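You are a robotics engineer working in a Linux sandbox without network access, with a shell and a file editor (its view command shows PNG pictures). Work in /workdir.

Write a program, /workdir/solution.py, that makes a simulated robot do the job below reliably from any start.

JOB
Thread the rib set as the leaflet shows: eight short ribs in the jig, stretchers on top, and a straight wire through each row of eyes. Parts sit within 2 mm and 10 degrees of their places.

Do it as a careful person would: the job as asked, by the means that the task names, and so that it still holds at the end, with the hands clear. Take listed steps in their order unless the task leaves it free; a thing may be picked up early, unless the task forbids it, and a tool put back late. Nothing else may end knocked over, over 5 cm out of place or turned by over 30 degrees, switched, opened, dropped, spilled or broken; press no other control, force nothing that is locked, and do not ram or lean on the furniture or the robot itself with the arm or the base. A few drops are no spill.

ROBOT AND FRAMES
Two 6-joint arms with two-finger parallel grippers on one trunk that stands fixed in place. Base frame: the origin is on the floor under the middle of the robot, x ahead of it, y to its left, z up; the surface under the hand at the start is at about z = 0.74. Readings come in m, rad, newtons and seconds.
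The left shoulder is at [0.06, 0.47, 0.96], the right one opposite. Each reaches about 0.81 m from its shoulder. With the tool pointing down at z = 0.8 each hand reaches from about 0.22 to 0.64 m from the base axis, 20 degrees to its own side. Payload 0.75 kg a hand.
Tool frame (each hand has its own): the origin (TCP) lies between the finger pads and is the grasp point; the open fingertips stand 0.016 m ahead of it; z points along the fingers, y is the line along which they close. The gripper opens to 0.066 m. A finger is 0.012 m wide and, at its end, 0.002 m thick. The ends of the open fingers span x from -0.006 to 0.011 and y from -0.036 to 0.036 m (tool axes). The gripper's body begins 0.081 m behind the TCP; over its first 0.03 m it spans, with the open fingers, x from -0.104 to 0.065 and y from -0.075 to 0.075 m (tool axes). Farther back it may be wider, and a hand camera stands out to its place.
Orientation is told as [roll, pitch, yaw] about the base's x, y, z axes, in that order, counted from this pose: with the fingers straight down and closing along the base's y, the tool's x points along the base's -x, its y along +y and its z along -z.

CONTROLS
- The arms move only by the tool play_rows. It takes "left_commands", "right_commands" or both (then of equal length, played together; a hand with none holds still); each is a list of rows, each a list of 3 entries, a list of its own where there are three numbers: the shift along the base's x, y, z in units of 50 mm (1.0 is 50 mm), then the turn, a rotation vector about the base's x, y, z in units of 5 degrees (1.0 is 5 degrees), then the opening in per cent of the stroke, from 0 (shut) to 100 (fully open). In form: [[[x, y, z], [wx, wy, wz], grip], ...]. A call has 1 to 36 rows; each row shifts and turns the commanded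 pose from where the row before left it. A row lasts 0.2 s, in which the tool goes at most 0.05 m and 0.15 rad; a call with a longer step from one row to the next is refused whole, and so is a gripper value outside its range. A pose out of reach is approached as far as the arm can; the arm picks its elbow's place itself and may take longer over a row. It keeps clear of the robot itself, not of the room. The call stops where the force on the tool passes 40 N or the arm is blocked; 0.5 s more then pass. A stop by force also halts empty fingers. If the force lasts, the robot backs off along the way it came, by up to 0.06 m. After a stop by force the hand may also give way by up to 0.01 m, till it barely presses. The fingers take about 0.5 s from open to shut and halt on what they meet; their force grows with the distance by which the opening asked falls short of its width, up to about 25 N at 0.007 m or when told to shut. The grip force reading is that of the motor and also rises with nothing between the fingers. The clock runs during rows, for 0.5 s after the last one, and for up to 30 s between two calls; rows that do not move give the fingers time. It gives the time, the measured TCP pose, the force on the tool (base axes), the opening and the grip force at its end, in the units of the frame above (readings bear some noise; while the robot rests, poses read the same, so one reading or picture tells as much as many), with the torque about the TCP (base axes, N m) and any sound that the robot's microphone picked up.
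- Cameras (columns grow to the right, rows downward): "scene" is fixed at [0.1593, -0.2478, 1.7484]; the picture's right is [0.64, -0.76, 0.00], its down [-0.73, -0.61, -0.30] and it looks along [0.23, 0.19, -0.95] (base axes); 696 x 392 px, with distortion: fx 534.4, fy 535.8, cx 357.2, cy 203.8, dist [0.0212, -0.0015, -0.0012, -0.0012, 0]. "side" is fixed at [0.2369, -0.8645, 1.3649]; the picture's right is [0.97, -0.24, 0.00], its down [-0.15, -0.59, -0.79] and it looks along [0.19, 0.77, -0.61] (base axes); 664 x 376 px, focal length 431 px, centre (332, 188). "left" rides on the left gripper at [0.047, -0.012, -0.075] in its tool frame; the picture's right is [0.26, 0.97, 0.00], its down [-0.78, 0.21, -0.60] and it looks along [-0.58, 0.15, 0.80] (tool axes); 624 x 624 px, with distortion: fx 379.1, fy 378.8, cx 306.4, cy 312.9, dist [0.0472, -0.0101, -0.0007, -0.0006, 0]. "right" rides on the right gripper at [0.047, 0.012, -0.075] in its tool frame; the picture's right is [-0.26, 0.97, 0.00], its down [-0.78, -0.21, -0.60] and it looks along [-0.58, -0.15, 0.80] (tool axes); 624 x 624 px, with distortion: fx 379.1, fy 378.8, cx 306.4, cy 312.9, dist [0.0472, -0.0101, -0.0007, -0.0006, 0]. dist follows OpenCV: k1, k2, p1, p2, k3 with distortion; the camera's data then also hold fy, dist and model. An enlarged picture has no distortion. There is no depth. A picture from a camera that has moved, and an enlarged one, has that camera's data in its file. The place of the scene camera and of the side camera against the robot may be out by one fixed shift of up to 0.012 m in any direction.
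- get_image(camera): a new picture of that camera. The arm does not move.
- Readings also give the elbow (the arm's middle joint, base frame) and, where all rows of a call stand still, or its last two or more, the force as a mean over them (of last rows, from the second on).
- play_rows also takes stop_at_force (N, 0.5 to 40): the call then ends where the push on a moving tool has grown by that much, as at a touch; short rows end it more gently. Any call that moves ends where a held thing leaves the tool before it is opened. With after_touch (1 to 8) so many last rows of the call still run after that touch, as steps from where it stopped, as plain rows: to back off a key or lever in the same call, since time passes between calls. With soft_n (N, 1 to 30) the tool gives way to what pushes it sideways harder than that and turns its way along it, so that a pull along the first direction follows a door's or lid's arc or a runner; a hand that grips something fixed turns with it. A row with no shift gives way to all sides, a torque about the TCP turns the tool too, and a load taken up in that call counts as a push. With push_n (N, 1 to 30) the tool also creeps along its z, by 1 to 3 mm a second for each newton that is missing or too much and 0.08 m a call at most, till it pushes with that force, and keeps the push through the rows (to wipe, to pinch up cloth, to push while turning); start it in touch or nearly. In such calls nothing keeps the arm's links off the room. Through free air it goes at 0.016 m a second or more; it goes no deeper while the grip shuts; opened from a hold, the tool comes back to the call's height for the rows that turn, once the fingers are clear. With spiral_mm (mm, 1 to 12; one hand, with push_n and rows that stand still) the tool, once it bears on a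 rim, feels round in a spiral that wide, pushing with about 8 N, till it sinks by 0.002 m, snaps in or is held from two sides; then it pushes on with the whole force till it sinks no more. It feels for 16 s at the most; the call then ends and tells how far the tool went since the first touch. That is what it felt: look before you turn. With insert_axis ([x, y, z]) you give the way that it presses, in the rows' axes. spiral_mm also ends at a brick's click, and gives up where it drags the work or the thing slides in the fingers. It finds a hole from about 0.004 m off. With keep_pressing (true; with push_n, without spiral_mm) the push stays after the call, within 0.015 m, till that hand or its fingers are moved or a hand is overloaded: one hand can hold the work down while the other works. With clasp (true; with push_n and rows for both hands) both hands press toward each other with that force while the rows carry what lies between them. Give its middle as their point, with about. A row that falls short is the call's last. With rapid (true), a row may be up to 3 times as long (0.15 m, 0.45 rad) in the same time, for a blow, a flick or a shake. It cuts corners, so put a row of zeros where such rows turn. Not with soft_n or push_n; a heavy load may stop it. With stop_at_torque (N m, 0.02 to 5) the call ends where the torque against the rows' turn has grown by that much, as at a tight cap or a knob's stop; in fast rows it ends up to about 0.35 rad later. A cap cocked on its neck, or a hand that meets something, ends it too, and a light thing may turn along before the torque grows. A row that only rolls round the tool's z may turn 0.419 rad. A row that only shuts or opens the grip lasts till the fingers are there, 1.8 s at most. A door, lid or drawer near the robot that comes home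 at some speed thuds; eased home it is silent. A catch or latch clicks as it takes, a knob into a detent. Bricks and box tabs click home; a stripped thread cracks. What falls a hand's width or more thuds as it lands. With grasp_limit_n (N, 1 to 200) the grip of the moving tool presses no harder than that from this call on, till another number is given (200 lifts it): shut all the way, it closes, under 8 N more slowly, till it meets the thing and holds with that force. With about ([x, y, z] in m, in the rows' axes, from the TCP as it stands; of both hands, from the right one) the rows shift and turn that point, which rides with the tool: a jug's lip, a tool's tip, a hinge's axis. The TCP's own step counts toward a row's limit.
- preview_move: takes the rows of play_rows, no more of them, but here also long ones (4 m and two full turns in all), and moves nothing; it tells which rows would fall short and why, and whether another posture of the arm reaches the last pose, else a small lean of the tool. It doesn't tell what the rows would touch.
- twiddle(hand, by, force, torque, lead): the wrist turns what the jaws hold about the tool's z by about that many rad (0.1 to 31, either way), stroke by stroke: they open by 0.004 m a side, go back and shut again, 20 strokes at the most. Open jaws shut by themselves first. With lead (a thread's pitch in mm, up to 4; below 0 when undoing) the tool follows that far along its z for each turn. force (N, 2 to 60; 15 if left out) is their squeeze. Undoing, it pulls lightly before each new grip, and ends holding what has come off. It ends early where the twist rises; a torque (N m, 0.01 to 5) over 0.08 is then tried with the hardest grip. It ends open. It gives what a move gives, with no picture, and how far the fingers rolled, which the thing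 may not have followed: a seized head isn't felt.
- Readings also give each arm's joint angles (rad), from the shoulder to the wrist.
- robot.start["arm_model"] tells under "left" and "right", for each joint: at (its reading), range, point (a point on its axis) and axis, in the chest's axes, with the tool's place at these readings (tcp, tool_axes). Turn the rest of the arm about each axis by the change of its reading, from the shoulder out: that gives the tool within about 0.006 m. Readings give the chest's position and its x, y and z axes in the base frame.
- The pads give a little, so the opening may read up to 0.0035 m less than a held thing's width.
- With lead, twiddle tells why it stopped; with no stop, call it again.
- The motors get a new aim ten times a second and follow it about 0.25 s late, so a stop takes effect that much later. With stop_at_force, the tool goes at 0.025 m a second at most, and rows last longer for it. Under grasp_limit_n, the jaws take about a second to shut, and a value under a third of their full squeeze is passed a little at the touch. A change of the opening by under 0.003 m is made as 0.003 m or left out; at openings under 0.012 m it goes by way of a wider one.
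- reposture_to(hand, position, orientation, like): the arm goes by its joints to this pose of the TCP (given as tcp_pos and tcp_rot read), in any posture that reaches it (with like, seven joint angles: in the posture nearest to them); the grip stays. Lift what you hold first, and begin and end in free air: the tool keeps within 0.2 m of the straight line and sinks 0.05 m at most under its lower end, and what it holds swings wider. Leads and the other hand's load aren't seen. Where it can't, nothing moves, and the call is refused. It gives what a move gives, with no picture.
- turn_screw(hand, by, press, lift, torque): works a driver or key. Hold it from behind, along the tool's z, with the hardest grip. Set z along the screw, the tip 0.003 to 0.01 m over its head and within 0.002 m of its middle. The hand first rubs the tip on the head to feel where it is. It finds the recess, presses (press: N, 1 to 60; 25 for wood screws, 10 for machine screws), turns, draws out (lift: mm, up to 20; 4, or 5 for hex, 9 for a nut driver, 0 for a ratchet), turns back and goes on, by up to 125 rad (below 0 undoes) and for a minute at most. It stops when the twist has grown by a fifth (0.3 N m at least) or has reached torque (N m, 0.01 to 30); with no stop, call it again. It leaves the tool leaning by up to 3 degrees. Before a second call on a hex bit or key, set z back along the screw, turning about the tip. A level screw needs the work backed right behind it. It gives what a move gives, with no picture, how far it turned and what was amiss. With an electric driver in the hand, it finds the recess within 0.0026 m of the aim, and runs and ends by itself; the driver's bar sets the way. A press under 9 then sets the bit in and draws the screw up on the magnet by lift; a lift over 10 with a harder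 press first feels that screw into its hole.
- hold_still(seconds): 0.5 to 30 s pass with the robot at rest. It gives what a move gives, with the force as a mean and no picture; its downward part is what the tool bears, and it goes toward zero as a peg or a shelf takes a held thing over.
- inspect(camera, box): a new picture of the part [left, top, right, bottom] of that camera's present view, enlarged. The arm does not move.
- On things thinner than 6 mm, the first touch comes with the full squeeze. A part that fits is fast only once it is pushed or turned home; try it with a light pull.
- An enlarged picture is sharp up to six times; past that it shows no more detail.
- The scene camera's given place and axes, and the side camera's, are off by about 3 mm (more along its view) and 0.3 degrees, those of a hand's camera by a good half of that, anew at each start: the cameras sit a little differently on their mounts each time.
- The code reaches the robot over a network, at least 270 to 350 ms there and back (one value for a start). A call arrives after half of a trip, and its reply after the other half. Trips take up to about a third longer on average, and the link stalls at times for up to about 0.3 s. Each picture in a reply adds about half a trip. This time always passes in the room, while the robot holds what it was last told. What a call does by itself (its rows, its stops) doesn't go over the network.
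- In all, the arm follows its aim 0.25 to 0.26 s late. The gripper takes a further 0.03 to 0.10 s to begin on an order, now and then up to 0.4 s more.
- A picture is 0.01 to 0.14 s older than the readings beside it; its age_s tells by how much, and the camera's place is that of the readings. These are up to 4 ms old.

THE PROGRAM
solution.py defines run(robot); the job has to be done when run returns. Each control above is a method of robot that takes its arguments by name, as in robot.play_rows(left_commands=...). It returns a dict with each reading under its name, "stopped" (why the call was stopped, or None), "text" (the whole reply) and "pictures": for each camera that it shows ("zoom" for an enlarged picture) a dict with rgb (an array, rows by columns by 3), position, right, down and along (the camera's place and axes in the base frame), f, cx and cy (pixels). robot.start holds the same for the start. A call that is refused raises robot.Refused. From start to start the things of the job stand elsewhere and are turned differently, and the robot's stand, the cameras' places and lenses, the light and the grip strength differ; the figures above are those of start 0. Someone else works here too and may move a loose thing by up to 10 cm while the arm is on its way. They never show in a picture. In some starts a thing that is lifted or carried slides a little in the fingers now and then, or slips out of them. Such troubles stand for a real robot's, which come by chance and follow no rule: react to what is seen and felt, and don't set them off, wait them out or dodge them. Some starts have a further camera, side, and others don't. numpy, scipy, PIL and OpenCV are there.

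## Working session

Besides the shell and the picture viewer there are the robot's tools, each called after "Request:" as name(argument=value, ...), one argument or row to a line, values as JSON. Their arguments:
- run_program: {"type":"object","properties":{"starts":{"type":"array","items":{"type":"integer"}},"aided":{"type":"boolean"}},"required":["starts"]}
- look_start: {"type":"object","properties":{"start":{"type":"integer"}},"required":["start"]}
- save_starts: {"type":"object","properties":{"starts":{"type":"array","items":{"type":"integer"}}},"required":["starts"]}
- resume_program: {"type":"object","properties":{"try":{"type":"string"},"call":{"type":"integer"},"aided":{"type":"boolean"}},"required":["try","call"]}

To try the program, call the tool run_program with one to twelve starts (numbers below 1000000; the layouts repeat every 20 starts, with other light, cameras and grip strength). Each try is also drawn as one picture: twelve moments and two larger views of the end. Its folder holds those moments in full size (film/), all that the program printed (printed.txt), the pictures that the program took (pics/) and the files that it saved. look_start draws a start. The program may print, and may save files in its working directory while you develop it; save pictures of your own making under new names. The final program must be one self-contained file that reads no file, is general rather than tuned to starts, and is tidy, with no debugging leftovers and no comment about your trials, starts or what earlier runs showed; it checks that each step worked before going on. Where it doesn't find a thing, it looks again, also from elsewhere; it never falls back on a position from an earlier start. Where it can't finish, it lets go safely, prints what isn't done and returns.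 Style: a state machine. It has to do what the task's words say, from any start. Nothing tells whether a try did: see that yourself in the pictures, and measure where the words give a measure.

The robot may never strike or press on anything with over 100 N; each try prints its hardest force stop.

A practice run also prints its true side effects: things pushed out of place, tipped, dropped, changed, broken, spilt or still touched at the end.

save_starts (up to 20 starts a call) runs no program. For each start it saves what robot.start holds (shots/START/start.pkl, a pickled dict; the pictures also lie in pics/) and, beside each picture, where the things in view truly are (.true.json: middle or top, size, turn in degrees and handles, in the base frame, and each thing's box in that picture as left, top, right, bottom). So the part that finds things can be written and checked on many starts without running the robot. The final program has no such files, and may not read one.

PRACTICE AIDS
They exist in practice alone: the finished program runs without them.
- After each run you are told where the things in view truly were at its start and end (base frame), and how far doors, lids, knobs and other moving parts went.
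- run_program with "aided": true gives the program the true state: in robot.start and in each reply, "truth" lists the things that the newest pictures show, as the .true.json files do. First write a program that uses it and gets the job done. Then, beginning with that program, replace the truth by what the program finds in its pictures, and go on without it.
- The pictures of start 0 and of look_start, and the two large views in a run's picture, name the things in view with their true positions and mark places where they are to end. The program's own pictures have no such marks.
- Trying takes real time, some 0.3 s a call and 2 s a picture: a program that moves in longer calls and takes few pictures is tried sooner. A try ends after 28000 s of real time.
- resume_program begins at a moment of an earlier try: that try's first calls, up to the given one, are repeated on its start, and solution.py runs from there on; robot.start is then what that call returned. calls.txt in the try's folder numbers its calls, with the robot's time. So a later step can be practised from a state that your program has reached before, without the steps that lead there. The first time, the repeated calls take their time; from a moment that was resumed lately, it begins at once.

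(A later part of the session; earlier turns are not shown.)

```bash
cd /workdir; cat src/p5_bench.py
```

```text
# -------------------------------------------------------------------------------------------------------- the bench

class Bench:
    """The two arms and the things on the table, with the ways to move, look and grasp that the job needs."""

    def __init__(self, robot):
        self.robot, self.atlas = robot, Atlas()
        self.left, self.right = self.arms = Arm(robot, "left"), Arm(robot, "right")
        self.left.mate, self.right.mate = self.right, self.left
        self.jig = Thing("jig", jig_shape(), "metal", (160, 105), COMB_MASK)
        self.rack = Thing("rib holder", rack_shape(), "wood", (150, 102.5))
        self.wire_rack = Thing("wire holder", wire_rack_shape(), "wood", (115, 37.5))

    def free_arms(self):
        return [arm for arm in self.arms if not arm.load]

    def park(self, *arms):
        for arm in arms:
            spot = shift(290, 470 * arm.side, 960) @ DOWN
            if arm.miss(spot)[0] > 30:
                arm.travel(spot)

    def visit(self, arm, thing, relative, opening=None):
        """Sends the other arm aside and this one to a pose that is given in a thing's frame."""
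        self.make_sure(arm, thing, relative)
        self.park(arm.mate)
        arm.travel(self.atlas.goal(thing, arm, relative), opening)

    def ease(self, arm, thing, *poses):
        """How comfortably an arm holds these poses in a thing's frame; below zero it can't."""
        clearance = min(apply(relative, GRIPPER_BODY)[:, 2].min() for relative in poses) - 25
        return min(arm.room(*[thing.rest @ relative for relative in poses]), clearance / 100, 0.4)

    def ease_of_taking(self, arm, part, grip):
        above = self.ease(arm, part.thing, part.place @ grip @ shift(z=-55))
        return min(self.ease(arm, part.thing, part.place @ grip), above + 0.1)

    # ----------------------------------------------------------------------------------------------------- looking

    def vantage(self, arms, thing, spots, targets):
        """An arm and an easy pose that put its camera at one of the spots, the earlier the better, to see the targets."""
        options = []
        for arm, (rank, spot), attitude in itertools.product(arms, enumerate(spots), ATTITUDES):
            relative = shift(*spot) @ attitude @ shift(*-arm.mount[:3, 3])
            ease = self.ease(arm, thing, relative)
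            if ease > 0.03 and (not arm.load or arm.headroom(thing.rest @ relative) > 0):
                way = np.abs(arm.solve(thing.rest @ relative) - arm.joints).max()
                options.append((min(ease, 0.25) - 0.01 * rank - 0.03 * way, arm, relative))
        if not options:
            raise Trouble(f"no hand can look at that part of the {thing.name}")
        return max(options, key=lambda option: option[0] + 2 * option[1].sees(option[2], targets).mean())[1:]

    def look_from(self, arm, thing, relative):
        arm.travel(self.atlas.goal(thing, arm, relative), None if arm.load else STROKE)
        return arm.view()

    def guesses(self, thing):
        """Yields once for the thing's last known place, then for each place that a search of the table suggests."""
        if thing.rest is not None:
            yield
        self.park(*self.arms)
        fixed = [name for name in self.robot.start["pictures"] if name not in ("left", "right")]
        views = [View(self.robot.get_image(camera=name)["pictures"][name]) for name in fixed]
        arms = sorted(self.free_arms(), key=lambda arm: arm.side, reverse=thing is self.rack)
        for (x, y, z), arm in itertools.product(((330, 150, 1030), (430, 330, 1030)), arms):
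            self.park(arm.mate)
            arm.travel(shift(x, y * arm.side, z) @ DOWN, STROKE)
            views.append(arm.view())
            if thing.place_by(ColourMap(views)):
                yield

    def slant(self, thing, arms, sides):
        """A slanting view of all that lies in a thing, from one of these sides, and the thing's pose to the camera."""
        length, width = thing.half_size
        targets = list(itertools.product(np.linspace(-0.8, 0.8, 5) * length, np.linspace(-0.8, 0.8, 5) * width, [20]))
        spots = [(x, side * (width + 75), 225) for x in (0, -60) for side in sides]
        arm, relative = self.vantage(arms, thing, spots, targets)
        self.park(arm.mate)
        view = self.look_from(arm, thing, relative)
        return view, self.locate(thing, view)

    def overview(self, thing, arms):
        """A slanting view of a thing, wherever that stands now."""
        for _ in self.guesses(thing):
            with contextlib.suppress(Trouble):
                return self.slant(thing, arms, (1, -1))
        raise Trouble(f"the {thing.name} is not to be found")

    def overviews(self, thing, arms):
        """Slanting views from both sides, where they can be had: together they tell a raised part from a shifted one."""
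        sights = [self.overview(thing, arms)]
        with contextlib.suppress(Trouble):
            sights.append(self.slant(thing, self.free_arms(), [-np.sign(inverse(sights[0][1])[1, 3])]))
        return sights

    def make_sure(self, arm, thing, relative):
        """Lets an arm look at a thing from afar, if it knows too little to go to this pose."""
        if self.atlas.doubt(thing, arm, arm.solve(thing.rest @ relative)) > Atlas.SURE:
            self.overview(thing, [arm])

    def locate(self, thing, view):
        frame = self.atlas.sight(thing, view)
        if frame is None:
            raise Trouble(f"the {thing.name} is not where it was")
        return frame

    def expected(self, thing, view):
        return inverse(view.place) @ self.atlas.expect(thing, view.arm, view.joints)[0]

    def ribs_in(self, thing, seats, arms):
        """The rib at each of these seats, or None."""
        sights = self.overviews(thing, arms)
        return [Rib.find(thing, seat, sights) for seat in seats]

    # ---------------------------------------------------------------------------------------------------- grasping

    def aim_at(self, part, sights, doubt=Part.KNOWN):
        if part.fit(sights, doubt) < 0.45:
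            raise Trouble(f"the {part.name} is not where it was")

    def take(self, arm, part, grip):
        self.visit(arm, part.thing, part.place @ grip @ shift(z=-55), STROKE)
        view = arm.view()
        self.aim_at(part, [(view, self.locate(part.thing, view))])
        self.close_on(arm, part, grip)
        part.thing.disturb(1)

    def close_on(self, arm, part, grip):
        arm.grip(15)
        goal = self.atlas.goal(part.thing, arm, part.place @ grip)
        arm.move(goal @ shift(z=-14), goal, pace=14)
        arm.settle(goal, 2, 0.012)
        view = arm.view()
        self.atlas.sight(part.thing, view)
        self.aim_at(part, [(view, self.expected(part.thing, view))])
        arm.settle(self.atlas.goal(part.thing, arm, part.place @ grip), 1.5, 0.012)
        arm.squeeze = part.squeeze
        arm.grip(0)
        if arm.width < part.least_width:
            raise Trouble(f"the fingers missed the {part.name}")
        arm.load, part.in_tool = part, part.pinched(inverse(self.atlas.hand(part.thing, arm)) @ part.place)

    def inspect_load(self, arm):
        """Checks how far the held part has sunk or tipped between the pads, and gives that view with the part masked."""
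        part, view, camera = arm.load, arm.view(), inverse(arm.mount)
        pads = inverse(part.in_tool) @ part.pads()
        doubt = carry(pads, spread((1, 0.15, part.sinking), (0.002, 0.04, 0.001))) + spread(0, (0.03, 0, 0))
        fit = Fit(part.shape, [(view, camera)], part.in_tool, doubt, kind=part.marks)
        if fit.share < 0.4:
            raise Trouble(f"the {part.name} does not show between the fingers")
        sunk, tipped = to_twist(inverse(part.pads()) @ fit.pose @ pads)[[2, 4]]
        tipped -= np.clip(tipped, -0.025, 0.025)        # what the view can't tell from its own error
        part.in_tool = part.pads() @ pose(spin(1, tipped), (0, 0, sunk)) @ inverse(pads)
        view.hidden.append((part.mask, camera @ fit.pose))
        return view

    def holding(self, arm, place):
        """The reading at which the arm holds its load at this place in the jig's frame."""
        return self.atlas.goal(self.jig, arm, place @ inverse(arm.load.in_tool))

    def put_back(self, arm):
        """Lays the load down gently where it was taken from."""
        part = arm.load
        above, down = (shift(z=z) @ part.place @ inverse(part.in_tool) for z in (30, 0))
        self.park(arm.mate)
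        if self.atlas.sight(part.thing, self.look_from(arm, part.thing, above)) is None:
            with contextlib.suppress(Trouble):
                self.overview(part.thing, [arm])
            self.atlas.sight(part.thing, self.look_from(arm, part.thing, above))
        self.lower(arm, part.thing, down)
        arm.let_go()

    def lower(self, arm, thing, relative):
        """Lines the hand up over a pose in a thing's frame, and brings it down slowly."""
        above = self.atlas.goal(thing, arm, shift(z=13) @ relative)
        arm.move(above, pace=8)
        arm.settle(above)
        arm.move(self.atlas.goal(thing, arm, shift(z=-0.3) @ relative), pace=3, free=False)
        thing.disturb(0.3)
```

```bash
cd /workdir; cat src/p6_job.py; cat src/harness.py
```

```text
# ---------------------------------------------------------------------------------------------------------- the job

class Job(Bench):
    """The state machine.  Each state is a method that does one step, checks it and returns the next state."""

    MOST_SETBACKS = 10

    def __init__(self, robot):
        super().__init__(robot)
        self.ribs, self.filled, self.threaded, self.setbacks = [], [False] * 8, [False] * 2, 0
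        self.part = self.slot = self.route = self.row = self.roll = self.inserted = None

    def run(self):
        state = self.calibrate
        while state:
            try:
                state = state()
            except (Trouble, self.robot.Refused) as trouble:
                print(f"Setback: {trouble}.")
                self.setbacks += 1
                state = self.recover if self.setbacks <= self.MOST_SETBACKS else self.finish

    def calibrate(self):
        """Finds how the hand cameras sit, and roughly where the things stand."""
        pictures = self.robot.start["pictures"]
        views = [View(picture) for name, picture in pictures.items() if name not in ("left", "right")]
        for arm in self.arms:
            picture = pictures[arm.name]
            if arm.calibrate(arm.view(picture)):
                views.append(arm.view(picture))
        colours = ColourMap(views)
        for thing in (self.jig, self.rack, self.wire_rack):
            thing.place_by(colours)
        return self.survey

    def survey(self):
        """Looks where the ribs lie."""
        for arm, yaw in itertools.product(self.arms, (0, 50, -50)):
            if not arm.calibrated:
                self.park(arm.mate)
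                arm.travel(shift(400, 250 * arm.side, 950) @ turn("z", yaw) @ DOWN, STROKE)
                arm.calibrate(arm.view())
        if not all(arm.calibrated for arm in self.arms):
            raise Trouble("a hand camera does not show the fingers")
        in_jig = self.ribs_in(self.jig, map(jig_seat, range(8)), self.arms)
        self.filled = [rib is not None and rib.seated(slot) for slot, rib in enumerate(in_jig)]
        if all(self.filled):
            return self.check_wire if self.inserted else self.choose
        if self.inserted or any(self.threaded):
            raise Trouble("a rib has risen from its slot")
        in_rack = self.ribs_in(self.rack, [shift(0, y, RACK_SEAT) for y in RACK_SLOTS], [self.left])
        self.ribs = [rib for rib, done in zip(in_jig + in_rack, self.filled + [False] * 8) if rib and not done]
        if len(self.ribs) < self.filled.count(False):
            raise Trouble("a rib is missing")
        return self.choose

    def recover(self):
        """Takes empty hands clear, looks afresh, and goes on from where the job stands."""
        for arm in self.free_arms():
            if arm.tool[2, 3] < TABLE + 140:
                arm.grip(max(arm.opening, 14))
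                arm.move(arm.tool @ shift(z=-40), pace=14)
        if self.right.load and self.inserted:
            return self.withdraw_wire
        for arm in self.arms:
            if arm.load:
                arm.load.mishaps += 1
                if arm.load.mishaps < 3:
                    self.overview(self.jig, [arm.mate])
                    return self.carry_on()
                self.put_back(arm)
        return self.survey

    def finish(self):
        """Leaves both hands empty and clear, and tells what is not done."""
        for arm in sorted(self.arms, key=lambda arm: arm.load is not None):
            with contextlib.suppress(Trouble, self.robot.Refused):
                if arm.load:
                    self.put_back(arm)
                self.park(arm)
        for slot in np.flatnonzero(np.logical_not(self.filled)):
            print(f"Not done: the rib for slot {slot + 1} from the left.")
        for row in np.flatnonzero(np.logical_not(self.threaded)):
            print(f"Not done: the wire through the {('top', 'stretcher')[row]} eyes.")

    def carry_on(self):
        """The state that takes a held part onward."""
        if isinstance(self.part, Wire):
            return self.feed_wire
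        return self.pass_rib if len(self.route) > 1 else self.lay_rib

    # -------------------------------------------------------------------------------------------------------- ribs

    def routes(self, rib, slot):
        """The ways to bring a rib to a slot, each as its cost and the arms with their grips in turn."""
        for arm, lean in itertools.product(self.arms, range(-20, 36, 5)):
            grip = Rib.laying_grip(lean)
            least = min(self.ease(arm, self.jig, jig_seat(slot) @ grip), self.ease_of_taking(arm, rib, grip))
            if least > 0.1:
                yield abs(lean - 5) / 400 - least, [(arm, grip)]
        for taker in self.arms:
            giver, grip = taker.mate, Rib.laying_grip(25)
            laying = self.ease(taker, self.jig, jig_seat(slot) @ grip)
            for x, lean in itertools.product((70, 50), (0, -15, 10)):
                first = Rib.grip(x, lean)
                least = min(self.ease_of_taking(giver, rib, first), laying)
                if least > 0.1:
                    yield 1 - least + (70 - x + lean) / 400, [(giver, first), (taker, grip)]

    def choose(self):
        """Shares the ribs out among the empty slots and takes up the leftmost; a rib that is in the way goes first."""
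        slots = [slot for slot in range(8) if not self.filled[slot]]
        if not slots:
            return self.finish if all(self.threaded) else self.take_wire
        astray = [rib for rib in self.ribs if rib.thing is self.jig]
        ribs, slots = (astray, slots[:1]) if astray else (self.ribs, slots)
        best = [[min(self.routes(rib, slot), key=lambda route: route[0], default=(100, None)) for rib in ribs]
                for slot in slots]
        chosen = linear_sum_assignment([[cost for cost, _ in row] for row in best])[1][0]
        self.slot, self.part, self.route = slots[0], ribs[chosen], best[0][chosen][1]
        if self.route is None:
            raise Trouble("no arm can bring a rib to the next slot")
        return self.take_rib

    def take_rib(self):
        (arm, grip), (layer, laying) = self.route[0], self.route[-1]
        self.make_sure(layer, self.jig, jig_seat(self.slot) @ laying)
        self.take(arm, self.part, grip)
        self.ribs.remove(self.part)
        arm.move(shift(z=14) @ arm.tool, pace=8)
        return self.carry_on()

    def pass_rib(self):
        """Hands the rib over above the table, for a slot or a turn that one arm alone can't reach."""
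        (giver, _), (taker, grip) = self.route
        meeting = shift(380, 0, TABLE + 95) @ turn("z", 90 * giver.side)
        self.park(taker)
        giver.travel(self.atlas.goal(self.jig, giver, inverse(self.jig.rest) @ meeting @ inverse(self.part.in_tool)))
        rib = Rib(self.jig, self.atlas.hand(self.jig, giver) @ self.part.in_tool)
        sights, above = [], grip @ shift(z=-50)
        aside = max((turn("x", roll) @ above for roll in (-28, 28)),
                    key=lambda relative: self.ease(taker, self.jig, rib.place @ relative))
        for relative in (aside, above):
            view = self.look_from(taker, self.jig, rib.place @ relative)
            view.hidden.append((RIB_MASK, self.expected(self.jig, view) @ rib.place))
            self.atlas.sight(self.jig, view)
            view.hidden.pop()
            sights.append((view, self.expected(self.jig, view)))
        self.aim_at(rib, sights, spread(2, (0.04, 0.003, 0.008)) + carry(shift(70), spread(0, (0, 0.03, 0))))
        rib.fit_along(sights[:1])
        self.close_on(taker, rib, grip)
        self.part, self.route, rib.place, giver.load = rib, self.route[1:], jig_seat(self.slot), None
        giver.grip(20)
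        giver.move(giver.tool @ shift(z=-40))
        return self.lay_rib

    def lay_rib(self):
        """Lowers the rib into its slot, and lets go once the picture shows it down."""
        arm, rib, seat = self.route[0][0], self.part, jig_seat(self.slot)
        self.visit(arm, self.jig, shift(z=28) @ seat @ inverse(rib.in_tool))
        self.locate(self.jig, self.inspect_load(arm))
        for _ in range(3):
            self.lower(arm, self.jig, seat @ inverse(rib.in_tool))
            self.locate(self.jig, self.inspect_load(arm))
            if arm.miss(self.holding(arm, seat))[0] < 5:
                break
        arm.let_go()
        return self.check_rib

    def check_rib(self):
        rib, = self.ribs_in(self.jig, [jig_seat(self.slot)], [self.route[0][0]])
        self.filled[self.slot] = rib is not None and rib.seated(self.slot)
        if not self.filled[self.slot]:
            raise Trouble("the rib is not seated")
        return self.choose

    # ------------------------------------------------------------------------------------------------------- wires

    def plan_wire(self, wires, hold):
        """Picks the wire, the grip on it and the roll for feeding that the right arm finds easiest."""
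        arm, options = self.right, []
        for lean, roll in itertools.product(range(-25, 11, 5), range(-35, 36, 5)):
            ends = [feeding(self.row, hold, roll, depth, 3, dip) @ Wire.grip(hold, lean)
                    for depth, dip in ((0, 0), (12, 16), (100 + hold, 29))]
            ease = self.ease(arm, self.jig, *ends)
            for wire, first in itertools.product(wires, (0, -15, 15)):
                grip = Wire.grip(hold, lean, first)
                least = min(ease, self.ease_of_taking(arm, wire, grip))
                options.append((least - (abs(lean + 15) + abs(first) + abs(roll)) / 500, wire, grip, roll - first))
        _, self.part, grip, self.roll = max(options, key=lambda option: option[0])
        return grip

    def take_wire(self):
        self.row, arm, wires = self.threaded.index(False), self.right, []
        self.make_sure(arm, self.jig, wire_seat(self.row) @ Wire.grip(WIRE_END, 0))
        sights = self.overviews(self.wire_rack, [arm])
        for wire in filter(None, (Wire.find(self.wire_rack, shift(0, y, WIRE_SEAT), sights) for y in WIRE_SLOTS)):
            wires += [wire, Wire(self.wire_rack, wire.place @ turn("z", 180))]
        if not wires:
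            raise Trouble("a wire is missing")
        grip = self.plan_wire(wires, Wire.HOLD)
        self.take(arm, self.part, grip)
        arm.move(shift(z=14) @ arm.tool, pace=8)
        return self.feed_wire

    def feeding(self, depth, rise=3.0, dip=0.0, aside=0.0):
        hold = (inverse(self.part.in_tool) @ self.part.pads())[0, 3]
        return feeding(self.row, hold, self.roll, depth, rise, dip, aside)

    def feed_wire(self):
        """Works the tip down into the groove and slides it along the floor till the wire's middle is over the comb."""
        arm, wire, last = self.right, self.part, WIRE_END + Wire.HOLD - 11
        self.visit(arm, self.jig, self.feeding(last - 5, 24, -24) @ inverse(wire.in_tool))
        self.locate(self.jig, self.inspect_load(arm))
        over = self.feeding(6, 11, -9)
        arm.move(self.holding(arm, self.feeding(6, 24, -24)), self.holding(arm, over), pace=20)
        self.inspect_load(arm)
        arm.settle(self.holding(arm, over))
        self.inserted = wire
        for depth, dip, aside in Wire.ENTRY + [(depth, 2.5, 0) for depth in np.linspace(30, last, 5)]:
            pressed, lying = self.feeding(depth, 3, dip, aside), self.feeding(depth, 3, 0, aside)
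            goal, wire.in_tool = self.holding(arm, pressed), wire.in_tool @ inverse(pressed) @ lying
            arm.move(goal, pace=4)
            if arm.miss(goal)[0] > 5:
                raise Trouble("the wire catches")
        return self.release_wire

    def release_wire(self):
        self.jig.disturb(0.5)
        self.part = Wire(self.jig, self.feeding(WIRE_END + Wire.HOLD - 11, 0))
        self.right.let_go()
        return self.check_wire

    def withdraw_wire(self):
        """Pulls the held wire out of the comb and lays it back, for a fresh grip."""
        arm = self.right
        arm.move(self.holding(arm, self.feeding(-10)), pace=6)
        self.inserted = None
        self.put_back(arm)
        return self.survey

    def overhang(self):
        """How far the wire lies to the right of its place."""
        return (inverse(wire_seat(self.row)) @ self.part.place)[0, 3]

    def watch_wire(self, arm):
        """Fits the wire's end on an arm's side of the comb in two views, and tells whether it lies in the groove."""
        wire, sights = self.part, []
        (x, top), end = COMBS[self.row], WIRE_END + max(-arm.side * self.overhang(), 0)
        targets = [(x, arm.side * y, top - 5) for y in np.linspace(30, end + 20, 8)]
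        for tilts in ((-28,), (12, 4, -4)):
            spots = [(x + np.sign(x) * 150 * np.tan(np.radians(tilt)), arm.side * (end / 2 + back), top + 150)
                     for tilt in tilts for back in (25, 70)]
            view = self.look_from(arm, self.jig, self.vantage([arm], self.jig, spots, targets)[1])
            sights.append((view, self.locate(self.jig, view)))
        doubt = carry(shift(-arm.side * COMB_END - self.overhang()), spread((1, 1, 2), (0.01, 0.03, 0.01)))
        fit = Fit(None, sights, wire.place, doubt, [(COMB_MASK, np.eye(4))], Ridges)
        wire.place = fit.pose
        if fit.count < 10 or fit.share < 0.45 or not wire.fit_along(sights):
            raise Trouble("the wire is not where it was")
        stations = -arm.side * np.array([COMB_END + arm.side * self.overhang(), WIRE_END])
        return np.abs(apply(inverse(wire_seat(self.row)) @ wire.place, np.outer(stations, (1, 0, 0)))[:, 1:]).max() < 2.1

    def check_wire(self):
        """Looks at the wire's outer end, and at both ends once it is near its place."""
        overhangs = []
        for arm in self.arms if self.overhang() < 5 else [self.right]:
            self.park(arm.mate)
            if not self.watch_wire(arm):
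                raise Trouble("the wire has left its groove")
            overhangs.append(self.overhang())
        self.part.place = wire_seat(self.row) @ shift(np.mean(overhangs))
        if abs(self.overhang()) > 1.2:
            return self.push_wire
        self.threaded[self.row], self.inserted = True, None
        return self.choose

    def push_wire(self):
        """Pushes the wire to its place with the back of a finger, while the other hand watches it come out."""
        wire, seat = self.part, wire_seat(self.row)
        arm = self.right if self.overhang() > 0 else self.left
        way, out = -arm.side, abs(self.overhang())
        wire.mishaps += 1
        if wire.mishaps > 6:
            raise Trouble("the wire will not stay in the middle")
        line_up = seat @ turn("z", 90 - 90 * way)
        pusher = max((Wire.pusher(lean, side) for lean in (0, -10, 10, -20, 20, -30, 30) for side in (1, -1)),
                     key=lambda pusher: self.ease(arm, self.jig, line_up @ pusher, line_up @ shift(out + 12) @ pusher))

        def behind(mm, rise):
            return self.atlas.goal(self.jig, arm, line_up @ shift(mm, 0, rise) @ pusher)

        self.visit(arm, self.jig, line_up @ shift(out + 12, 0, 20) @ pusher, 0)
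        arm.move(behind(out + 12, -1), behind(out + 4, -1), pace=8)
        stops = np.linspace(out, 4, int(out // 30) + 2)[1:] if out > 5 else [out]
        for at in stops:
            arm.move(behind(at, 1 - 2 * at / max(out, 5)), pace=6)
            wire.place = seat @ shift(way * at)
            if arm.miss(behind(at, 0))[0] > 6:
                raise Trouble("the wire catches")
        if not self.watch_wire(arm.mate):
            raise Trouble("the wire has left its groove")
        for _ in range(5):
            if way * self.overhang() < 0.8:
                break
            at -= way * self.overhang() - 0.2
            arm.move(behind(at, 1), pace=2)
            view = arm.mate.view()
            if not wire.fit_along([(view, self.locate(self.jig, view))]):
                raise Trouble("the wire's end is not to be seen")
        arm.move(behind(at + 10, 3), pace=8)
        return self.check_wire


def run(robot):
    Job(robot).run()


# ===================================================================== DEVELOPMENT HARNESS (not in the final program)
import pickle as _pk, time as _tm, sys as _sys, traceback as _tb
np.set_printoptions(precision=2, suppress=True, linewidth=200)
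class _H:
    calls=[]; n=0; t=0; t0=0; f=None; overlays=True
def _log(*a):
    if _H.f is None: _H.f=open('log.txt','w')
    print('%4d %6.1f'%(_H.n,_H.t),*a,file=_H.f,flush=True)
def _tw(x): return '['+' '.join('%.2f'%v for v in x[:3])+' |'+' '.join('%.1f'%(v*1e3) for v in x[3:])+']'
class _Spy:
    def __init__(s,robot): s._r=robot; s.start=robot.start; s.Refused=robot.Refused
    def __getattr__(s,name):
        fn=getattr(s._r,name)
        def call(**k):
            _H.n+=1
            r=fn(**k); _H.t=r.get('time',_H.t)
            _H.calls.append((name,k,{a:(b if a!='pictures' else {c:{x:y for x,y in p.items() if x!='rgb'} for c,p in b.items()}) for a,b in r.items()}))
            _truth(r)
            if name=='play_rows':
                h='left' if 'left_commands' in k else 'right'; rows=k[h+'_commands']
                snd=[l for l in r['text'].split('\n') if any(w in l.lower() for w in('sound','heard','thud','click'))]
                _log('  rows',h[0],len(rows),'w %.1f'%(r[h+'_gripper_width']*1e3),'ff',r[h+'_finger_force'],'F',r[h+'_contact_force'],r['stopped'] or '',*snd)
            return r
        return call
def _wrap(cls,name,after):
    orig=getattr(cls,name)
    def f(self,*a,**k):
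        r=orig(self,*a,**k); after(self,r,*a,**k); return r
    f.__name__=name; setattr(cls,name,f)
def _tag(self,r,*a,**k): self.n=_H.n; self.fits=[]
_wrap(View,'__init__',_tag)
def _overlay(view):
    im=np.clip(255*(view.rgb/255.)**.7,0,255).astype(np.uint8)
    for j,f in enumerate(view.fits):
        n=0
        for part,frame in f.found:
            w=f.weights[n:n+len(part)];n+=len(part)
            if part.view is view:
                for (u,v),ww in zip(view.project(apply(frame@f.pose,part.points)),w): cv2.circle(im,(int(u*16),int(v*16)),14,((0,255,0) if f.shape and len(f.shape.solids)>8 else (0,200,255)) if ww>.3 else (255,0,0),-1,cv2.LINE_AA,4)
    cv2.imwrite('o%04d_%s.jpg'%(view.n,view.arm.name[0] if view.arm else 's'),im[:,:,::-1],[cv2.IMWRITE_JPEG_QUALITY,88])
def _fit(self,r,shape,sights,guess,cov,others=(),kind=None,seed=0):
    names={id(v):k for k,v in globals().items() if isinstance(v,Shape)}
    x=to_twist(inverse(guess)@self.pose)
    _log('  fit',names.get(id(shape),len(shape.solids) if shape else 'wire'),'n',self.count,'share %.2f weak %.2f'%(self.share,self.weakest),_tw(x),'sd',_tw(np.sqrt(np.diag(self.cov))) if self.count else '')
    if self.count and _H.overlays:
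        for v,_ in sights: v.fits.append(self); _overlay(v)
_wrap(Fit,'__init__',_fit)
_wrap(Arm,'move',lambda s,r,*g,**k:_log('  move',s.name[0],'at',np.round(s.tool[:3,3]),'miss',_tw(to_twist(inverse(g[-1])@s.tool)),'q',s.joints))
_wrap(Arm,'travel',lambda s,r,g,*a,**k:_log('  travel',s.name[0],'at',np.round(s.tool[:3,3]),'miss',_tw(to_twist(inverse(g)@s.tool)),'q',s.joints))
def _we(*a):
    r=_wire_end(*a); _log('  wire_end',a[2],r); return r
_wire_end=wire_end; wire_end=_we
_wrap(Atlas,'sight',lambda s,r,t,v,*a,**k:_log('  sight',t.name,'ok' if r is not None else 'FAILED'))
def _ft(*a):
    r=joint_gap(*a); _log('  gap',r)
    return r
Rib.offset=staticmethod(_ft)
_wrap(Rib,'bands',lambda p,r,s:_log('  bands',r.ravel()))
def _pts(p): return [(-115,0,0),(135,0,0)] if p.name=='rib' else [(-110,0,0),(110,0,0)]
def _load(s,r,arm):
    p=arm.load; h=s.atlas.hand(s.jig,arm)@p.in_tool
    _log('  load in jig', apply(h,_pts(p)).ravel(),'roll %.1f'%np.degrees(h[2,1]))
_wrap(Bench,'inspect_load',_load)
_wrap(Part,'fit',lambda p,r,*a,**k:_log('  part',p.name,apply(p.place,_pts(p)).ravel(),'roll %.1f'%np.degrees(p.place[2,1])))
_wrap(Rib,'seated',lambda p,r,k:_log('  SEATED',k,r,(apply(inverse(jig_seat(k))@p.place,[(-100,0,0),(120,0,0)])-[(-100,0,0),(120,0,0)]).ravel()))
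_wrap(Bench,'make_sure',lambda s,r,a,t,rel:_log('  doubt',a.name[0],t.name,'%.1f'%s.atlas.doubt(t,a,a.solve(t.rest@rel))))
_wrap(Thing,'place_by',lambda t,r,c:_log('  PLACE',t.name,r,None if t.rest is None else (t.rest[:2,3],heading(t.rest))))
_wrap(Job,'watch_wire',lambda s,r,arm:_log('  WATCH',arm.name[0],r,apply(inverse(wire_seat(s.row))@s.part.place,[(-110,0,0),(110,0,0)]).ravel()))
_wrap(Part,'fit_along',lambda w,r,*a:_log('  ALONG',r,apply(w.place,(0,0,0))))
_T={}
def _truth(r):
    for k,x in enumerate(r.get('truth') or []):
        c=np.array(x.get('centre',x.get('top',[0,0,0])))*1e3; L=_T.setdefault(x['name'],[])
        if not any(np.abs(c-o).max()<1.5 for o in L):
            L.append(c); _log('    TRUTH',x['name'],c,x.get('yaw'),np.round(np.array(x.get('size',[0]))*1e3))
def _state(name):
    orig=getattr(Job,name)
    def f(self):
        _log('STATE',name,'slot',self.slot,[(a.name[0],round(float(g[0,3])),round(float(np.degrees(np.arcsin(g[0,2]))))) for a,g in (self.route or [])],'real %.0f'%(_tm.time()-_H.t0)); return orig(self)
    f.__name__=name; setattr(Job,name,f)
import inspect as _in
for _n,_f in list(vars(Job).items()):
    if _in.isfunction(_f) and list(_in.signature(_f).parameters)==['self'] and _n not in('run','overhang','carry_on'): _state(_n)
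_print=print
def print(*a,**k):
    _print(*a,**k)
    if 'file' not in k: _log('PRINT',*a)
def _main(robot): Job(robot).run()
def run(robot):
    _H.t0=_tm.time(); _H.calls=[]; _H.n=0; _H.f=None; _T.clear(); _truth(robot.start)
    try: _main(_Spy(robot))
    except Exception:
        _log(_tb.format_exc()); _print(_tb.format_exc()[-900:])
    _pk.dump(({k:v for k,v in robot.start.items() if k!='pictures'},_H.calls),open('calls.pkl','wb'))
    _print('calls',_H.n,'time',_H.t,'real %.0f'%(_tm.time()-_H.t0))
```

```bash
cd /workdir; cat dv.py; cat tmp/pic.py; cat tmp/exp1.py; cat tmp/f.py; ls runs | tail -30; df -h /workdir | tail -1
```

```text
import sys;sys.path.insert(0,'/workdir/src')
import main
from main import *
import pickle,json,time,glob,os
np.set_printoptions(precision=2,suppress=True,linewidth=190)
def loadpic(path):
    d=json.load(open(path+'.json')); d['rgb']=cv2.imread(path+'.png')[:,:,::-1].copy(); return d
def overlay(view,fits,k=1):
    im=cv2.resize(view.rgb,None,fx=k,fy=k,interpolation=cv2.INTER_CUBIC);im=np.clip(255*(im/255.)**.7,0,255).astype(np.uint8)
    for f in fits:
        if not f.count: continue
        n=0
        for part,frame in f.found:
            w=f.weights[n:n+len(part)];n+=len(part)
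            if part.view is not view: continue
            for (u,v),ww in zip(view.project(apply(frame@f.pose,part.points)),w): cv2.circle(im,(int((u+.5)*k*16-8),int((v+.5)*k*16-8)),18,(0,255,0) if ww>.3 else (255,0,0),-1,cv2.LINE_AA,4)
    return im
def save(name,ims,cols=2):
    h=max(i.shape[0] for i in ims);w=max(i.shape[1] for i in ims);rows=-(-len(ims)//cols)
    m=np.zeros((rows*h,cols*w,3),np.uint8)
    for k,i in enumerate(ims): m[k//cols*h:k//cols*h+i.shape[0],k%cols*w:k%cols*w+i.shape[1]]=i
    cv2.imwrite(name,m[:,:,::-1])
FITS=[]
_init=Fit.__init__
def init(self,*a,**k): _init(self,*a,**k);FITS.append(self)
Fit.__init__=init
import functools as _ft
@_ft.lru_cache(None)
def runcalls(run):
    d=f'/workdir/runs/{run}'; start,calls=pickle.load(open(d+'/calls.pkl','rb'))
    files=sorted(glob.glob(d+'/pics/*.png'),key=lambda f:int(os.path.basename(f).split('_')[0]))
    first={f[:-4].split('_')[-1]:f[:-4] for f in files if os.path.basename(f).startswith('000_')}
    files=[f[:-4] for f in files if not os.path.basename(f).startswith('000_')]
    pics={};k=0
    for n,(fn,_,rep) in enumerate(calls,1):
        if rep.get('pictures'): pics[n]=files[k] if k<len(files) else None; k+=1
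    rob=type('R',(),dict(start=start))(); arms={h:Arm(rob,h) for h in('left','right')}
    for h,a in arms.items(): a.calibrate(a.view(loadpic(first[h])))
    return start,calls,pics,arms
def viewof(run,n):
    start,calls,pics,arms=runcalls(run); a=arms[calls[n-1][1]['camera']]
    k=n-1
    while 'left_tcp_pos' not in calls[k][2]: k-=1
    a.read(calls[k][2]); return a.view(loadpic(pics[n]))
THINGS={'threading jig':Thing('jig',jig_shape(),'metal',(160,105),COMB_MASK),'long rib holder':Thing('r',rack_shape(),'wood',(150,102)),'wire holder':Thing('w',wire_rack_shape(),'wood',(115,37.5))}
def truepose(run,n,name):
    calls=runcalls(run)[1]
    for k in range(n-1,-1,-1):
        x=[x for x in calls[k][2].get('truth') or [] if x['name']==name]
        if x: return shift(x[0]['centre'][0]*1e3,x[0]['centre'][1]*1e3,TABLE)@turn('z',x[0]['yaw']+(0 if name=='wire holder' else 90))
def frameof(run,n,name,view=None):
    v=view or viewof(run,n); P=truepose(run,n,name); fr=inverse(v.place)@P
    near=inverse(P)@v.place
    fits=[]
    for seed in range(3):
        fits.append(Fit(THINGS[name].shape,[(v,fr)],np.eye(4),carry(near,spread(7,.04)),seed=seed))
        if fits[-1].share>.72: break
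    f=max(fits,key=lambda f:f.share)
    return v,fr@f.pose,f
import sys,pickle,glob,os,cv2,numpy as np
def picof(run):
    d=f'/workdir/runs/{run}'; start,calls=pickle.load(open(d+'/calls.pkl','rb'))
    files=sorted(glob.glob(d+'/pics/*.png'),key=lambda f:int(os.path.basename(f).split('_')[0]))
    files=[f for f in files if not os.path.basename(f).startswith('000_')]
    out={};k=0
    for n,(fn,_,rep) in enumerate(calls,1):
        if rep.get('pictures'): out[n]=files[k] if k<len(files) else None; k+=1
    return out
if __name__=='__main__':
    ims=[]
    for a in sys.argv[1:]:
        p=a.split(':'); im=cv2.imread(picof(p[0])[int(p[1])])
        if len(p)>2:
            x,y,w=map(int,p[2].split(',')); im=im[y:y+w,x:x+w]
        im=np.clip(255*(im/255.)**.8,0,255).astype(np.uint8)
        im=cv2.resize(im,(800,800),interpolation=cv2.INTER_CUBIC); cv2.putText(im,a,(5,15),0,.5,(0,255,255)); ims.append(im)
    while len(ims)%2: ims.append(ims[0]*0)
    cv2.imwrite('/workdir/tmp/m.png',np.vstack([np.hstack(ims[i:i+2]) for i in range(0,len(ims),2)]))

class Exp(Job):
    MOST_SETBACKS=20
    VAR={'A':[(6,4,0),(8,3,2),(11,7,-2),(13,3,0)],'B':[(6,2,-2),(10,8,2),(13,3,0)],'C':[(9,5,0),(14,2,0)]}
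    def __init__(s,r):
        super().__init__(r); s.cyc=[0,0]; s.err=0; s.rng=np.random.default_rng(int(abs(r.start['left_tcp_pos'][0])*1e4)); s.order=list(s.rng.permutation(list('ABC')))
        mv=s.right.move
        def move(*g,**k):
            mv(*g,**k)
            if s.inserted and s.right.load:
                W=[w for w in _H.calls[-1][2].get('truth') or [] if w['name']=='straight wire']
                if W:
                    w=min(W,key=lambda w:np.linalg.norm(np.array(w['centre'])*1e3-s.right.tool[:3,3]))
                    _log('  TIP %.1f top %.1f'%tuple(np.array(w['foot_top_z'])*1e3-740-(COMBS[s.row][1]-GROOVE_DEPTH)),w['yaw'])
        s.right.move=move
    def feeding(s,depth,rise=3.0,dip=0.0,aside=0.0):
        return super().feeding(depth,rise,dip,aside+(s.err if 0<depth<31 else 0))
    def feed_wire(s):
        c=s.cyc[s.row]; s.cyc[s.row]+=1; v=s.order[c] if c<3 else 'A'
        s.err=float(s.rng.choice([-1.5,1.5])) if c<3 else 0; Wire.ENTRY=s.VAR[v]
        _log('EXP',v,s.err,'row',s.row,'roll',s.roll)
        r=super().feed_wire()
        return r if c>=3 else s.withdraw_wire
def _main(robot): Exp(robot).run()
import re,sys,glob,pickle
sys.path.insert(0,'/workdir')
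from dv import *
for d in sorted(glob.glob('runs/%s_start*'%sys.argv[1])):
    cur=None; start,calls=pickle.load(open(d+'/calls.pkl','rb'))
    for l in open(d+'/log.txt'):
        w=l.split()
        if ' EXP ' in l:
            if cur: print(cur)
            cur='%s %4s %s %4s r%s roll%3s:'%(d[-2:],w[0],w[3],w[4],w[6],w[8]); first=True; row=int(w[6])
        elif cur and ' TIP ' in l:
            if first:
                T=calls[int(w[0])-1][2]['truth']; jig=[x for x in T if x['name']=='threading jig'][0]
                J=shift(*(np.array(jig['centre'])*1e3))@turn('z',jig['yaw']+90)
                ws=[apply(inverse(J),np.array(x['centre'])*1e3) for x in T if x['name']=='straight wire']
                c=min(ws,key=lambda c:np.hypot(c[0]-COMBS[row][0],c[1]+200))
                cur+=' depth %3.0f lat %2.0f |'%(c[1]+110+96,c[0]-COMBS[row][0]); first=False
            cur+=' %.0f'%(float(w[3])+.01)
        elif cur and 'PRINT Setback' in l and len(cur)<100: cur+=' ['+' '.join(w[5:7])+']'
    if cur: print(cur)
010_start4
010_start5
010_start6
010_start7
010_start8
010_start9
011_start12
011_start13
011_start14
011_start15
011_start16
011_start17
011_start18
011_start19
011_start20
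011_start21
011_start22
011_start23
012_start24
012_start25
012_start26
012_start27
012_start28
012_start29
012_start30
012_start31
012_start32
012_start33
012_start34
012_start35
/dev/vda        252G  3.9G   78G   5% /
```

```bash
cd /workdir; grep -n -A45 "STATE take_wire" runs/012_start28/log.txt | head -90; cat replay.py | head -60
```

```text
731: 192  506.8 STATE take_wire slot 7 [('l', -66, 10)] real 673
732- 192  506.8   doubt r jig 5.6
733- 193  510.7     TRUTH white tray [ 795. -415.  755.] -90.0 [230. 230.  30.]
734- 193  510.7   rows r 11 w 66.0 ff 0.0 F [3.7, 3.8, -0.9] 
735- 193  510.7   travel r at [ 445. -294.  886.] miss [0.52 1.08 1.22 |-5.7 0.1 0.6] q [ 0.7   0.28  1.95 -0.8   0.9  -0.71]
736- 194  510.7   fit 11 n 249 share 0.86 weak 0.72 [-4.08 -12.63 0.79 |-0.2 3.3 -15.5] sd [0.09 0.08 0.15 |2.9 2.3 1.0]
737- 194  510.7   sight wire holder ok
738- 195  519.4   rows r 36 w 66.0 ff 0.1 F [-8.0, -4.0, -0.7] 
739- 195  519.4   travel r at [ 563. -217.  894.] miss [-0.36 -1.40 -0.93 |-6.4 -3.6 -1.4] q [ 0.47  0.82  0.84 -0.02  1.46  2.15]
740- 196  519.4   fit 11 n 220 share 0.91 weak 0.77 [-2.94 1.93 0.12 |-5.9 9.0 8.1] sd [0.10 0.10 0.19 |3.2 2.8 1.3]
741- 196  519.4   sight wire holder ok
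742- 196  519.4   fit wire n 430 share 0.90 weak 0.84 [0.01 -0.01 -0.01 |0.0 0.9 1.0] sd [1.00 0.03 0.06 |10.0 0.9 0.5]
743- 196  519.4   part wire [-109.99   17.88   17.99  110.01   18.1    17.79] roll 0.0
744- 196  519.4   wire_end 1 -2.9
745- 196  519.4   wire_end 1 -24.65
746- 196  519.4   ALONG True [-13.77  17.98  17.9 ]
747- 196  519.4   fit wire n 430 share 0.93 weak 0.90 [0.00 0.20 -0.03 |0.0 0.8 1.1] sd [1.00 0.03 0.06 |10.0 0.9 0.4]
748- 196  519.4   part wire [-110.    -17.92   17.96  110.    -17.68   17.78] roll 0.0
749- 196  519.4   wire_end 1 -2.15
750- 196  519.4   wire_end 1 -18.4
751- 196  519.4   ALONG True [-10.27 -17.81  17.88]
752- 196  519.4   doubt r wire holder 2.7
753- 197  523.2   rows r 10 w 66.0 ff 0.0 F [6.0, 1.9, -1.5] 
754- 197  523.2   travel r at [ 533. -296.  818.] miss [0.22 -0.46 -0.47 |0.1 -3.1 -0.8] q [0.19 0.74 1.31 0.45 1.2  1.15]
755- 198  523.2   fit 11 n 192 share 0.92 weak 0.57 [-0.49 0.46 1.04 |6.7 3.2 -6.0] sd [0.08 0.04 0.17 |3.7 1.6 0.7]
756- 198  523.2   sight wire holder ok
757- 198  523.2   fit wire n 144 share 0.99 weak 0.98 [-0.00 -0.31 0.03 |0.0 -0.0 -0.5] sd [1.00 0.06 0.50 |15.0 3.0 0.7]
758- 198  523.2   part wire [-123.77   17.6    18.03   96.23   17.72   17.84] roll 0.0
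759- 199  525.2   rows r 1 w 15.2 ff 0.1 F [3.3, 0.7, -2.2] 
760- 200  528.1   rows r 10 w 15.2 ff 0.1 F [0.2, 0.9, 0.8] 
761- 200  528.1   move r at [ 524. -276.  770.] miss [0.06 -0.63 -0.56 |1.9 2.3 -2.1] q [0.23 0.82 1.35 0.49 1.08 1.12]
762- 201  528.1   fit 11 n 142 share 0.87 weak 0.71 [0.54 -0.52 -0.85 |3.3 1.5 -0.5] sd [0.08 0.04 0.07 |2.7 0.9 0.9]
763- 201  528.1   sight wire holder ok
764- 201  528.1   fit wire n 144 share 0.95 weak 0.95 [-0.01 0.08 -0.01 |-0.0 0.2 1.3] sd [1.00 0.07 0.50 |15.0 3.0 0.6]
765- 201  528.1   part wire [-123.77   17.54   18.04   96.23   17.95   17.81] roll 0.0
766- 202  530.3     TRUTH straight wire [ 484. -278.  759.] -68.0 [220.   1.   1.]
767- 202  530.3     TRUTH wire holder [ 501. -271.  750.] -68.0 [230.  75.  21.]
768- 202  530.3   rows r 1 w 0.3 ff 8.8 F [1.6, -0.3, 0.3] 
769- 203  532.1     TRUTH straight wire [ 516. -264.  770.] -68.0 [220.   1.   1.]
770- 203  532.1   rows r 5 w 0.3 ff 8.6 F [1.9, 0.1, -2.4] 
771- 203  532.1   move r at [ 521. -275.  778.] miss [-0.42 -1.93 2.62 |11.7 2.9 2.8] q [0.23 0.8  1.36 0.49 1.11 1.14]
772- 203  532.1 EXP A 1.5 row 0 roll 15
773- 203  532.1 STATE feed_wire slot 7 [('l', -66, 10)] real 699
774- 203  532.1   doubt r jig 2.8
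775- 204  536.4     TRUTH straight wire [591. -96. 786.] -99.0 [220.   1.   1.]
776- 204  536.4   rows r 17 w 0.3 ff 8.7 F [0.3, 0.2, 0.8] 
--
903: 227  590.0 STATE take_wire slot 7 [('l', -66, 10)] real 770
904- 227  590.0   doubt r jig 3.0
905- 228  598.1   rows l 29 w 66.0 ff 0.1 F [3.4, -1.2, -0.9] 
906- 228  598.1   travel l at [291. 472. 960.] miss [-0.60 2.10 0.20 |2.0 2.0 -0.0] q [ 0.01 -0.36  2.28 -0.    1.23  0.01]
907- 229  603.4   rows r 22 w 65.7 ff 0.0 F [-1.5, -2.2, 0.7] 
908- 229  603.4   travel r at [ 429. -296.  888.] miss [1.14 2.36 0.49 |0.9 -0.3 -1.5] q [ 0.72  0.24  2.   -0.8   0.91 -0.68]
909- 230  603.4   fit 11 n 240 share 0.84 weak 0.75 [-0.17 -0.41 0.01 |0.7 0.3 2.7] sd [0.09 0.08 0.15 |2.2 1.9 1.0]
910- 230  603.4   sight wire holder ok
911- 231  612.1   rows r 36 w 65.7 ff 0.1 F [-7.1, -4.2, -0.6] 
912- 231  612.1   travel r at [ 561. -216.  891.] miss [-1.23 -1.44 1.58 |5.8 1.0 -3.3] q [0.47 0.82 0.84 0.   1.46 2.13]
913- 232  612.1   fit 11 n 218 share 0.88 weak 0.80 [-0.47 -0.65 -0.06 |-2.7 1.5 3.8] sd [0.09 0.09 0.16 |2.3 2.0 1.0]
914- 232  612.1   sight wire holder ok
915- 232  612.1   fit wire n 430 share 0.92 weak 0.90 [0.01 -0.19 -0.13 |-0.0 1.9 6.1] sd [1.00 0.03 0.05 |10.0 0.8 0.5]
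916- 232  612.1   part wire [-109.99   17.14   17.98  110.     18.48   17.57] roll 0.0
917- 232  612.1   wire_end 1 1.35
918- 232  612.1   wire_end 1 0.85
919- 232  612.1   ALONG True [ 1.11 17.82 17.77]
920- 232  612.1   fit wire n 430 share 0.93 weak 0.90 [0.00 0.13 -0.07 |-0.0 0.9 3.8] sd [1.00 0.03 0.05 |10.0 0.8 0.5]
921- 232  612.1   part wire [-110.    -18.28   17.92  110.    -17.45   17.73] roll 0.0
922- 232  612.1   wire_end 1 -2.15
923- 232  612.1   wire_end 1 -12.4
924- 232  612.1   ALONG True [ -7.27 -17.89  17.83]
925- 232  612.1   doubt r wire holder 0.7
926- 233  615.8   rows r 10 w 65.7 ff 0.1 F [6.0, 1.1, -1.1] 
927- 233  615.8   travel r at [ 536. -311.  819.] miss [0.40 -0.19 0.10 |-0.4 1.4 0.8] q [0.16 0.75 1.31 0.45 1.22 1.11]
928- 234  615.8   fit 11 n 181 share 0.93 weak 0.86 [-0.08 0.06 -0.23 |1.1 -0.7 -2.2] sd [0.06 0.04 0.15 |2.7 1.5 0.7]
929- 234  615.8   sight wire holder ok
930- 234  615.8   fit wire n 146 share 0.98 weak 0.98 [0.00 -0.32 0.03 |0.0 -0.1 -0.8] sd [1.00 0.05 0.50 |15.0 3.0 0.7]
931- 234  615.8   part wire [-108.89   16.92   18.    111.11   18.07   17.61] roll 0.0
932- 235  620.6   rows r 1 w 14.5 ff 0.1 F [3.2, 0.4, -1.9] 
933- 236  623.4   rows r 10 w 14.5 ff 0.0 F [0.8, 0.6, 1.2] 
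934- 236  623.4   move r at [ 526. -291.  767.] miss [-0.60 -1.34 0.54 |3.8 -0.6 -7.3] q [0.2  0.82 1.36 0.48 1.09 1.08]
935- 237  623.4   fit 11 n 131 share 0.90 weak 0.69 [0.04 -0.07 -0.33 |1.9 0.3 -1.6] sd [0.08 0.03 0.09 |2.5 0.9 0.9]
936- 237  623.4   sight wire holder ok
937- 237  623.4   fit wire n 142 share 0.96 weak 0.96 [-0.01 0.10 -0.01 |0.0 0.1 1.2] sd [1.00 0.06 0.50 |15.0 3.0 0.6]
938- 237  623.4   part wire [-108.9    16.89   18.01  111.1    18.31   17.58] roll 0.0
939- 238  625.2   rows r 2 w 14.5 ff 0.1 F [-2.0, 0.9, -0.9] 
940- 238  625.2   move r at [ 527. -290.  767.] miss [-0.14 -0.51 0.80 |-0.7 1.0 -0.2] q [0.2  0.82 1.36 0.49 1.09 1.09]
941- 239  626.9   rows r 1 w 0.3 ff 13.2 F [-2.7, -1.0, 0.3] 
942- 240  628.7     TRUTH straight wire [ 517. -266.  774.] -68.0 [220.   1.   1.]
943- 240  628.7   rows r 5 w 0.3 ff 13.4 F [3.3, 0.3, -2.4] 
944- 240  628.7   move r at [ 527. -290.  782.] miss [0.16 -0.12 -0.48 |0.8 0.9 2.8] q [0.2  0.79 1.36 0.48 1.11 1.11]
945- 240  628.7 EXP B -1.5 row 0 roll 15
"""Offline replay of a recorded try with that try's own solution.py; returns module and events."""
import sys,os,glob,pickle,json,importlib.util,cv2,numpy as np
def loadpic(path):
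    d=json.load(open(path+'.json')); d['rgb']=cv2.imread(path+'.png')[:,:,::-1].copy(); return d
class End(BaseException): pass
class Fake:
    class Refused(Exception): pass
    def __init__(s,run):
        s.dir=f'/workdir/runs/{run}'; s.start,s.calls=pickle.load(open(s.dir+'/calls.pkl','rb')); s.n=0
        files=sorted(f[:-4] for f in glob.glob(s.dir+'/pics/*.png'))
        files.sort(key=lambda f:int(os.path.basename(f).split('_')[0]))
        s.start=dict(s.start,pictures={f.split('_')[-1]:loadpic(f) for f in files if os.path.basename(f).startswith('000_')})
        s.files=[f for f in files if not os.path.basename(f).startswith('000_')]
        s.picof={}; k=0
        for n,(fn,_,rep) in enumerate(s.calls,1):
            if rep.get('pictures'): s.picof[n]=s.files[k] if k<len(s.files) else None; k+=1
    def __getattr__(s,name):
        def call(**k):
            if s.n>=len(s.calls): raise End()
            fn,kk,rep=s.calls[s.n]; s.n+=1
            if fn!=name: print('diverged at',s.n,fn,name); raise End()
            if rep.get('pictures'): rep=dict(rep,pictures={c:loadpic(s.picof[s.n]) for c in rep['pictures']})
            return rep
        return call
def module(path):
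    spec=importlib.util.spec_from_file_location('m',path); m=importlib.util.module_from_spec(spec); spec.loader.exec_module(m); return m
```

```bash
cd /workdir; python3 tmp/pic.py 012_start28:194 012_start28:196 012_start32:476 012_start32:478
```

```text
(no output)
```

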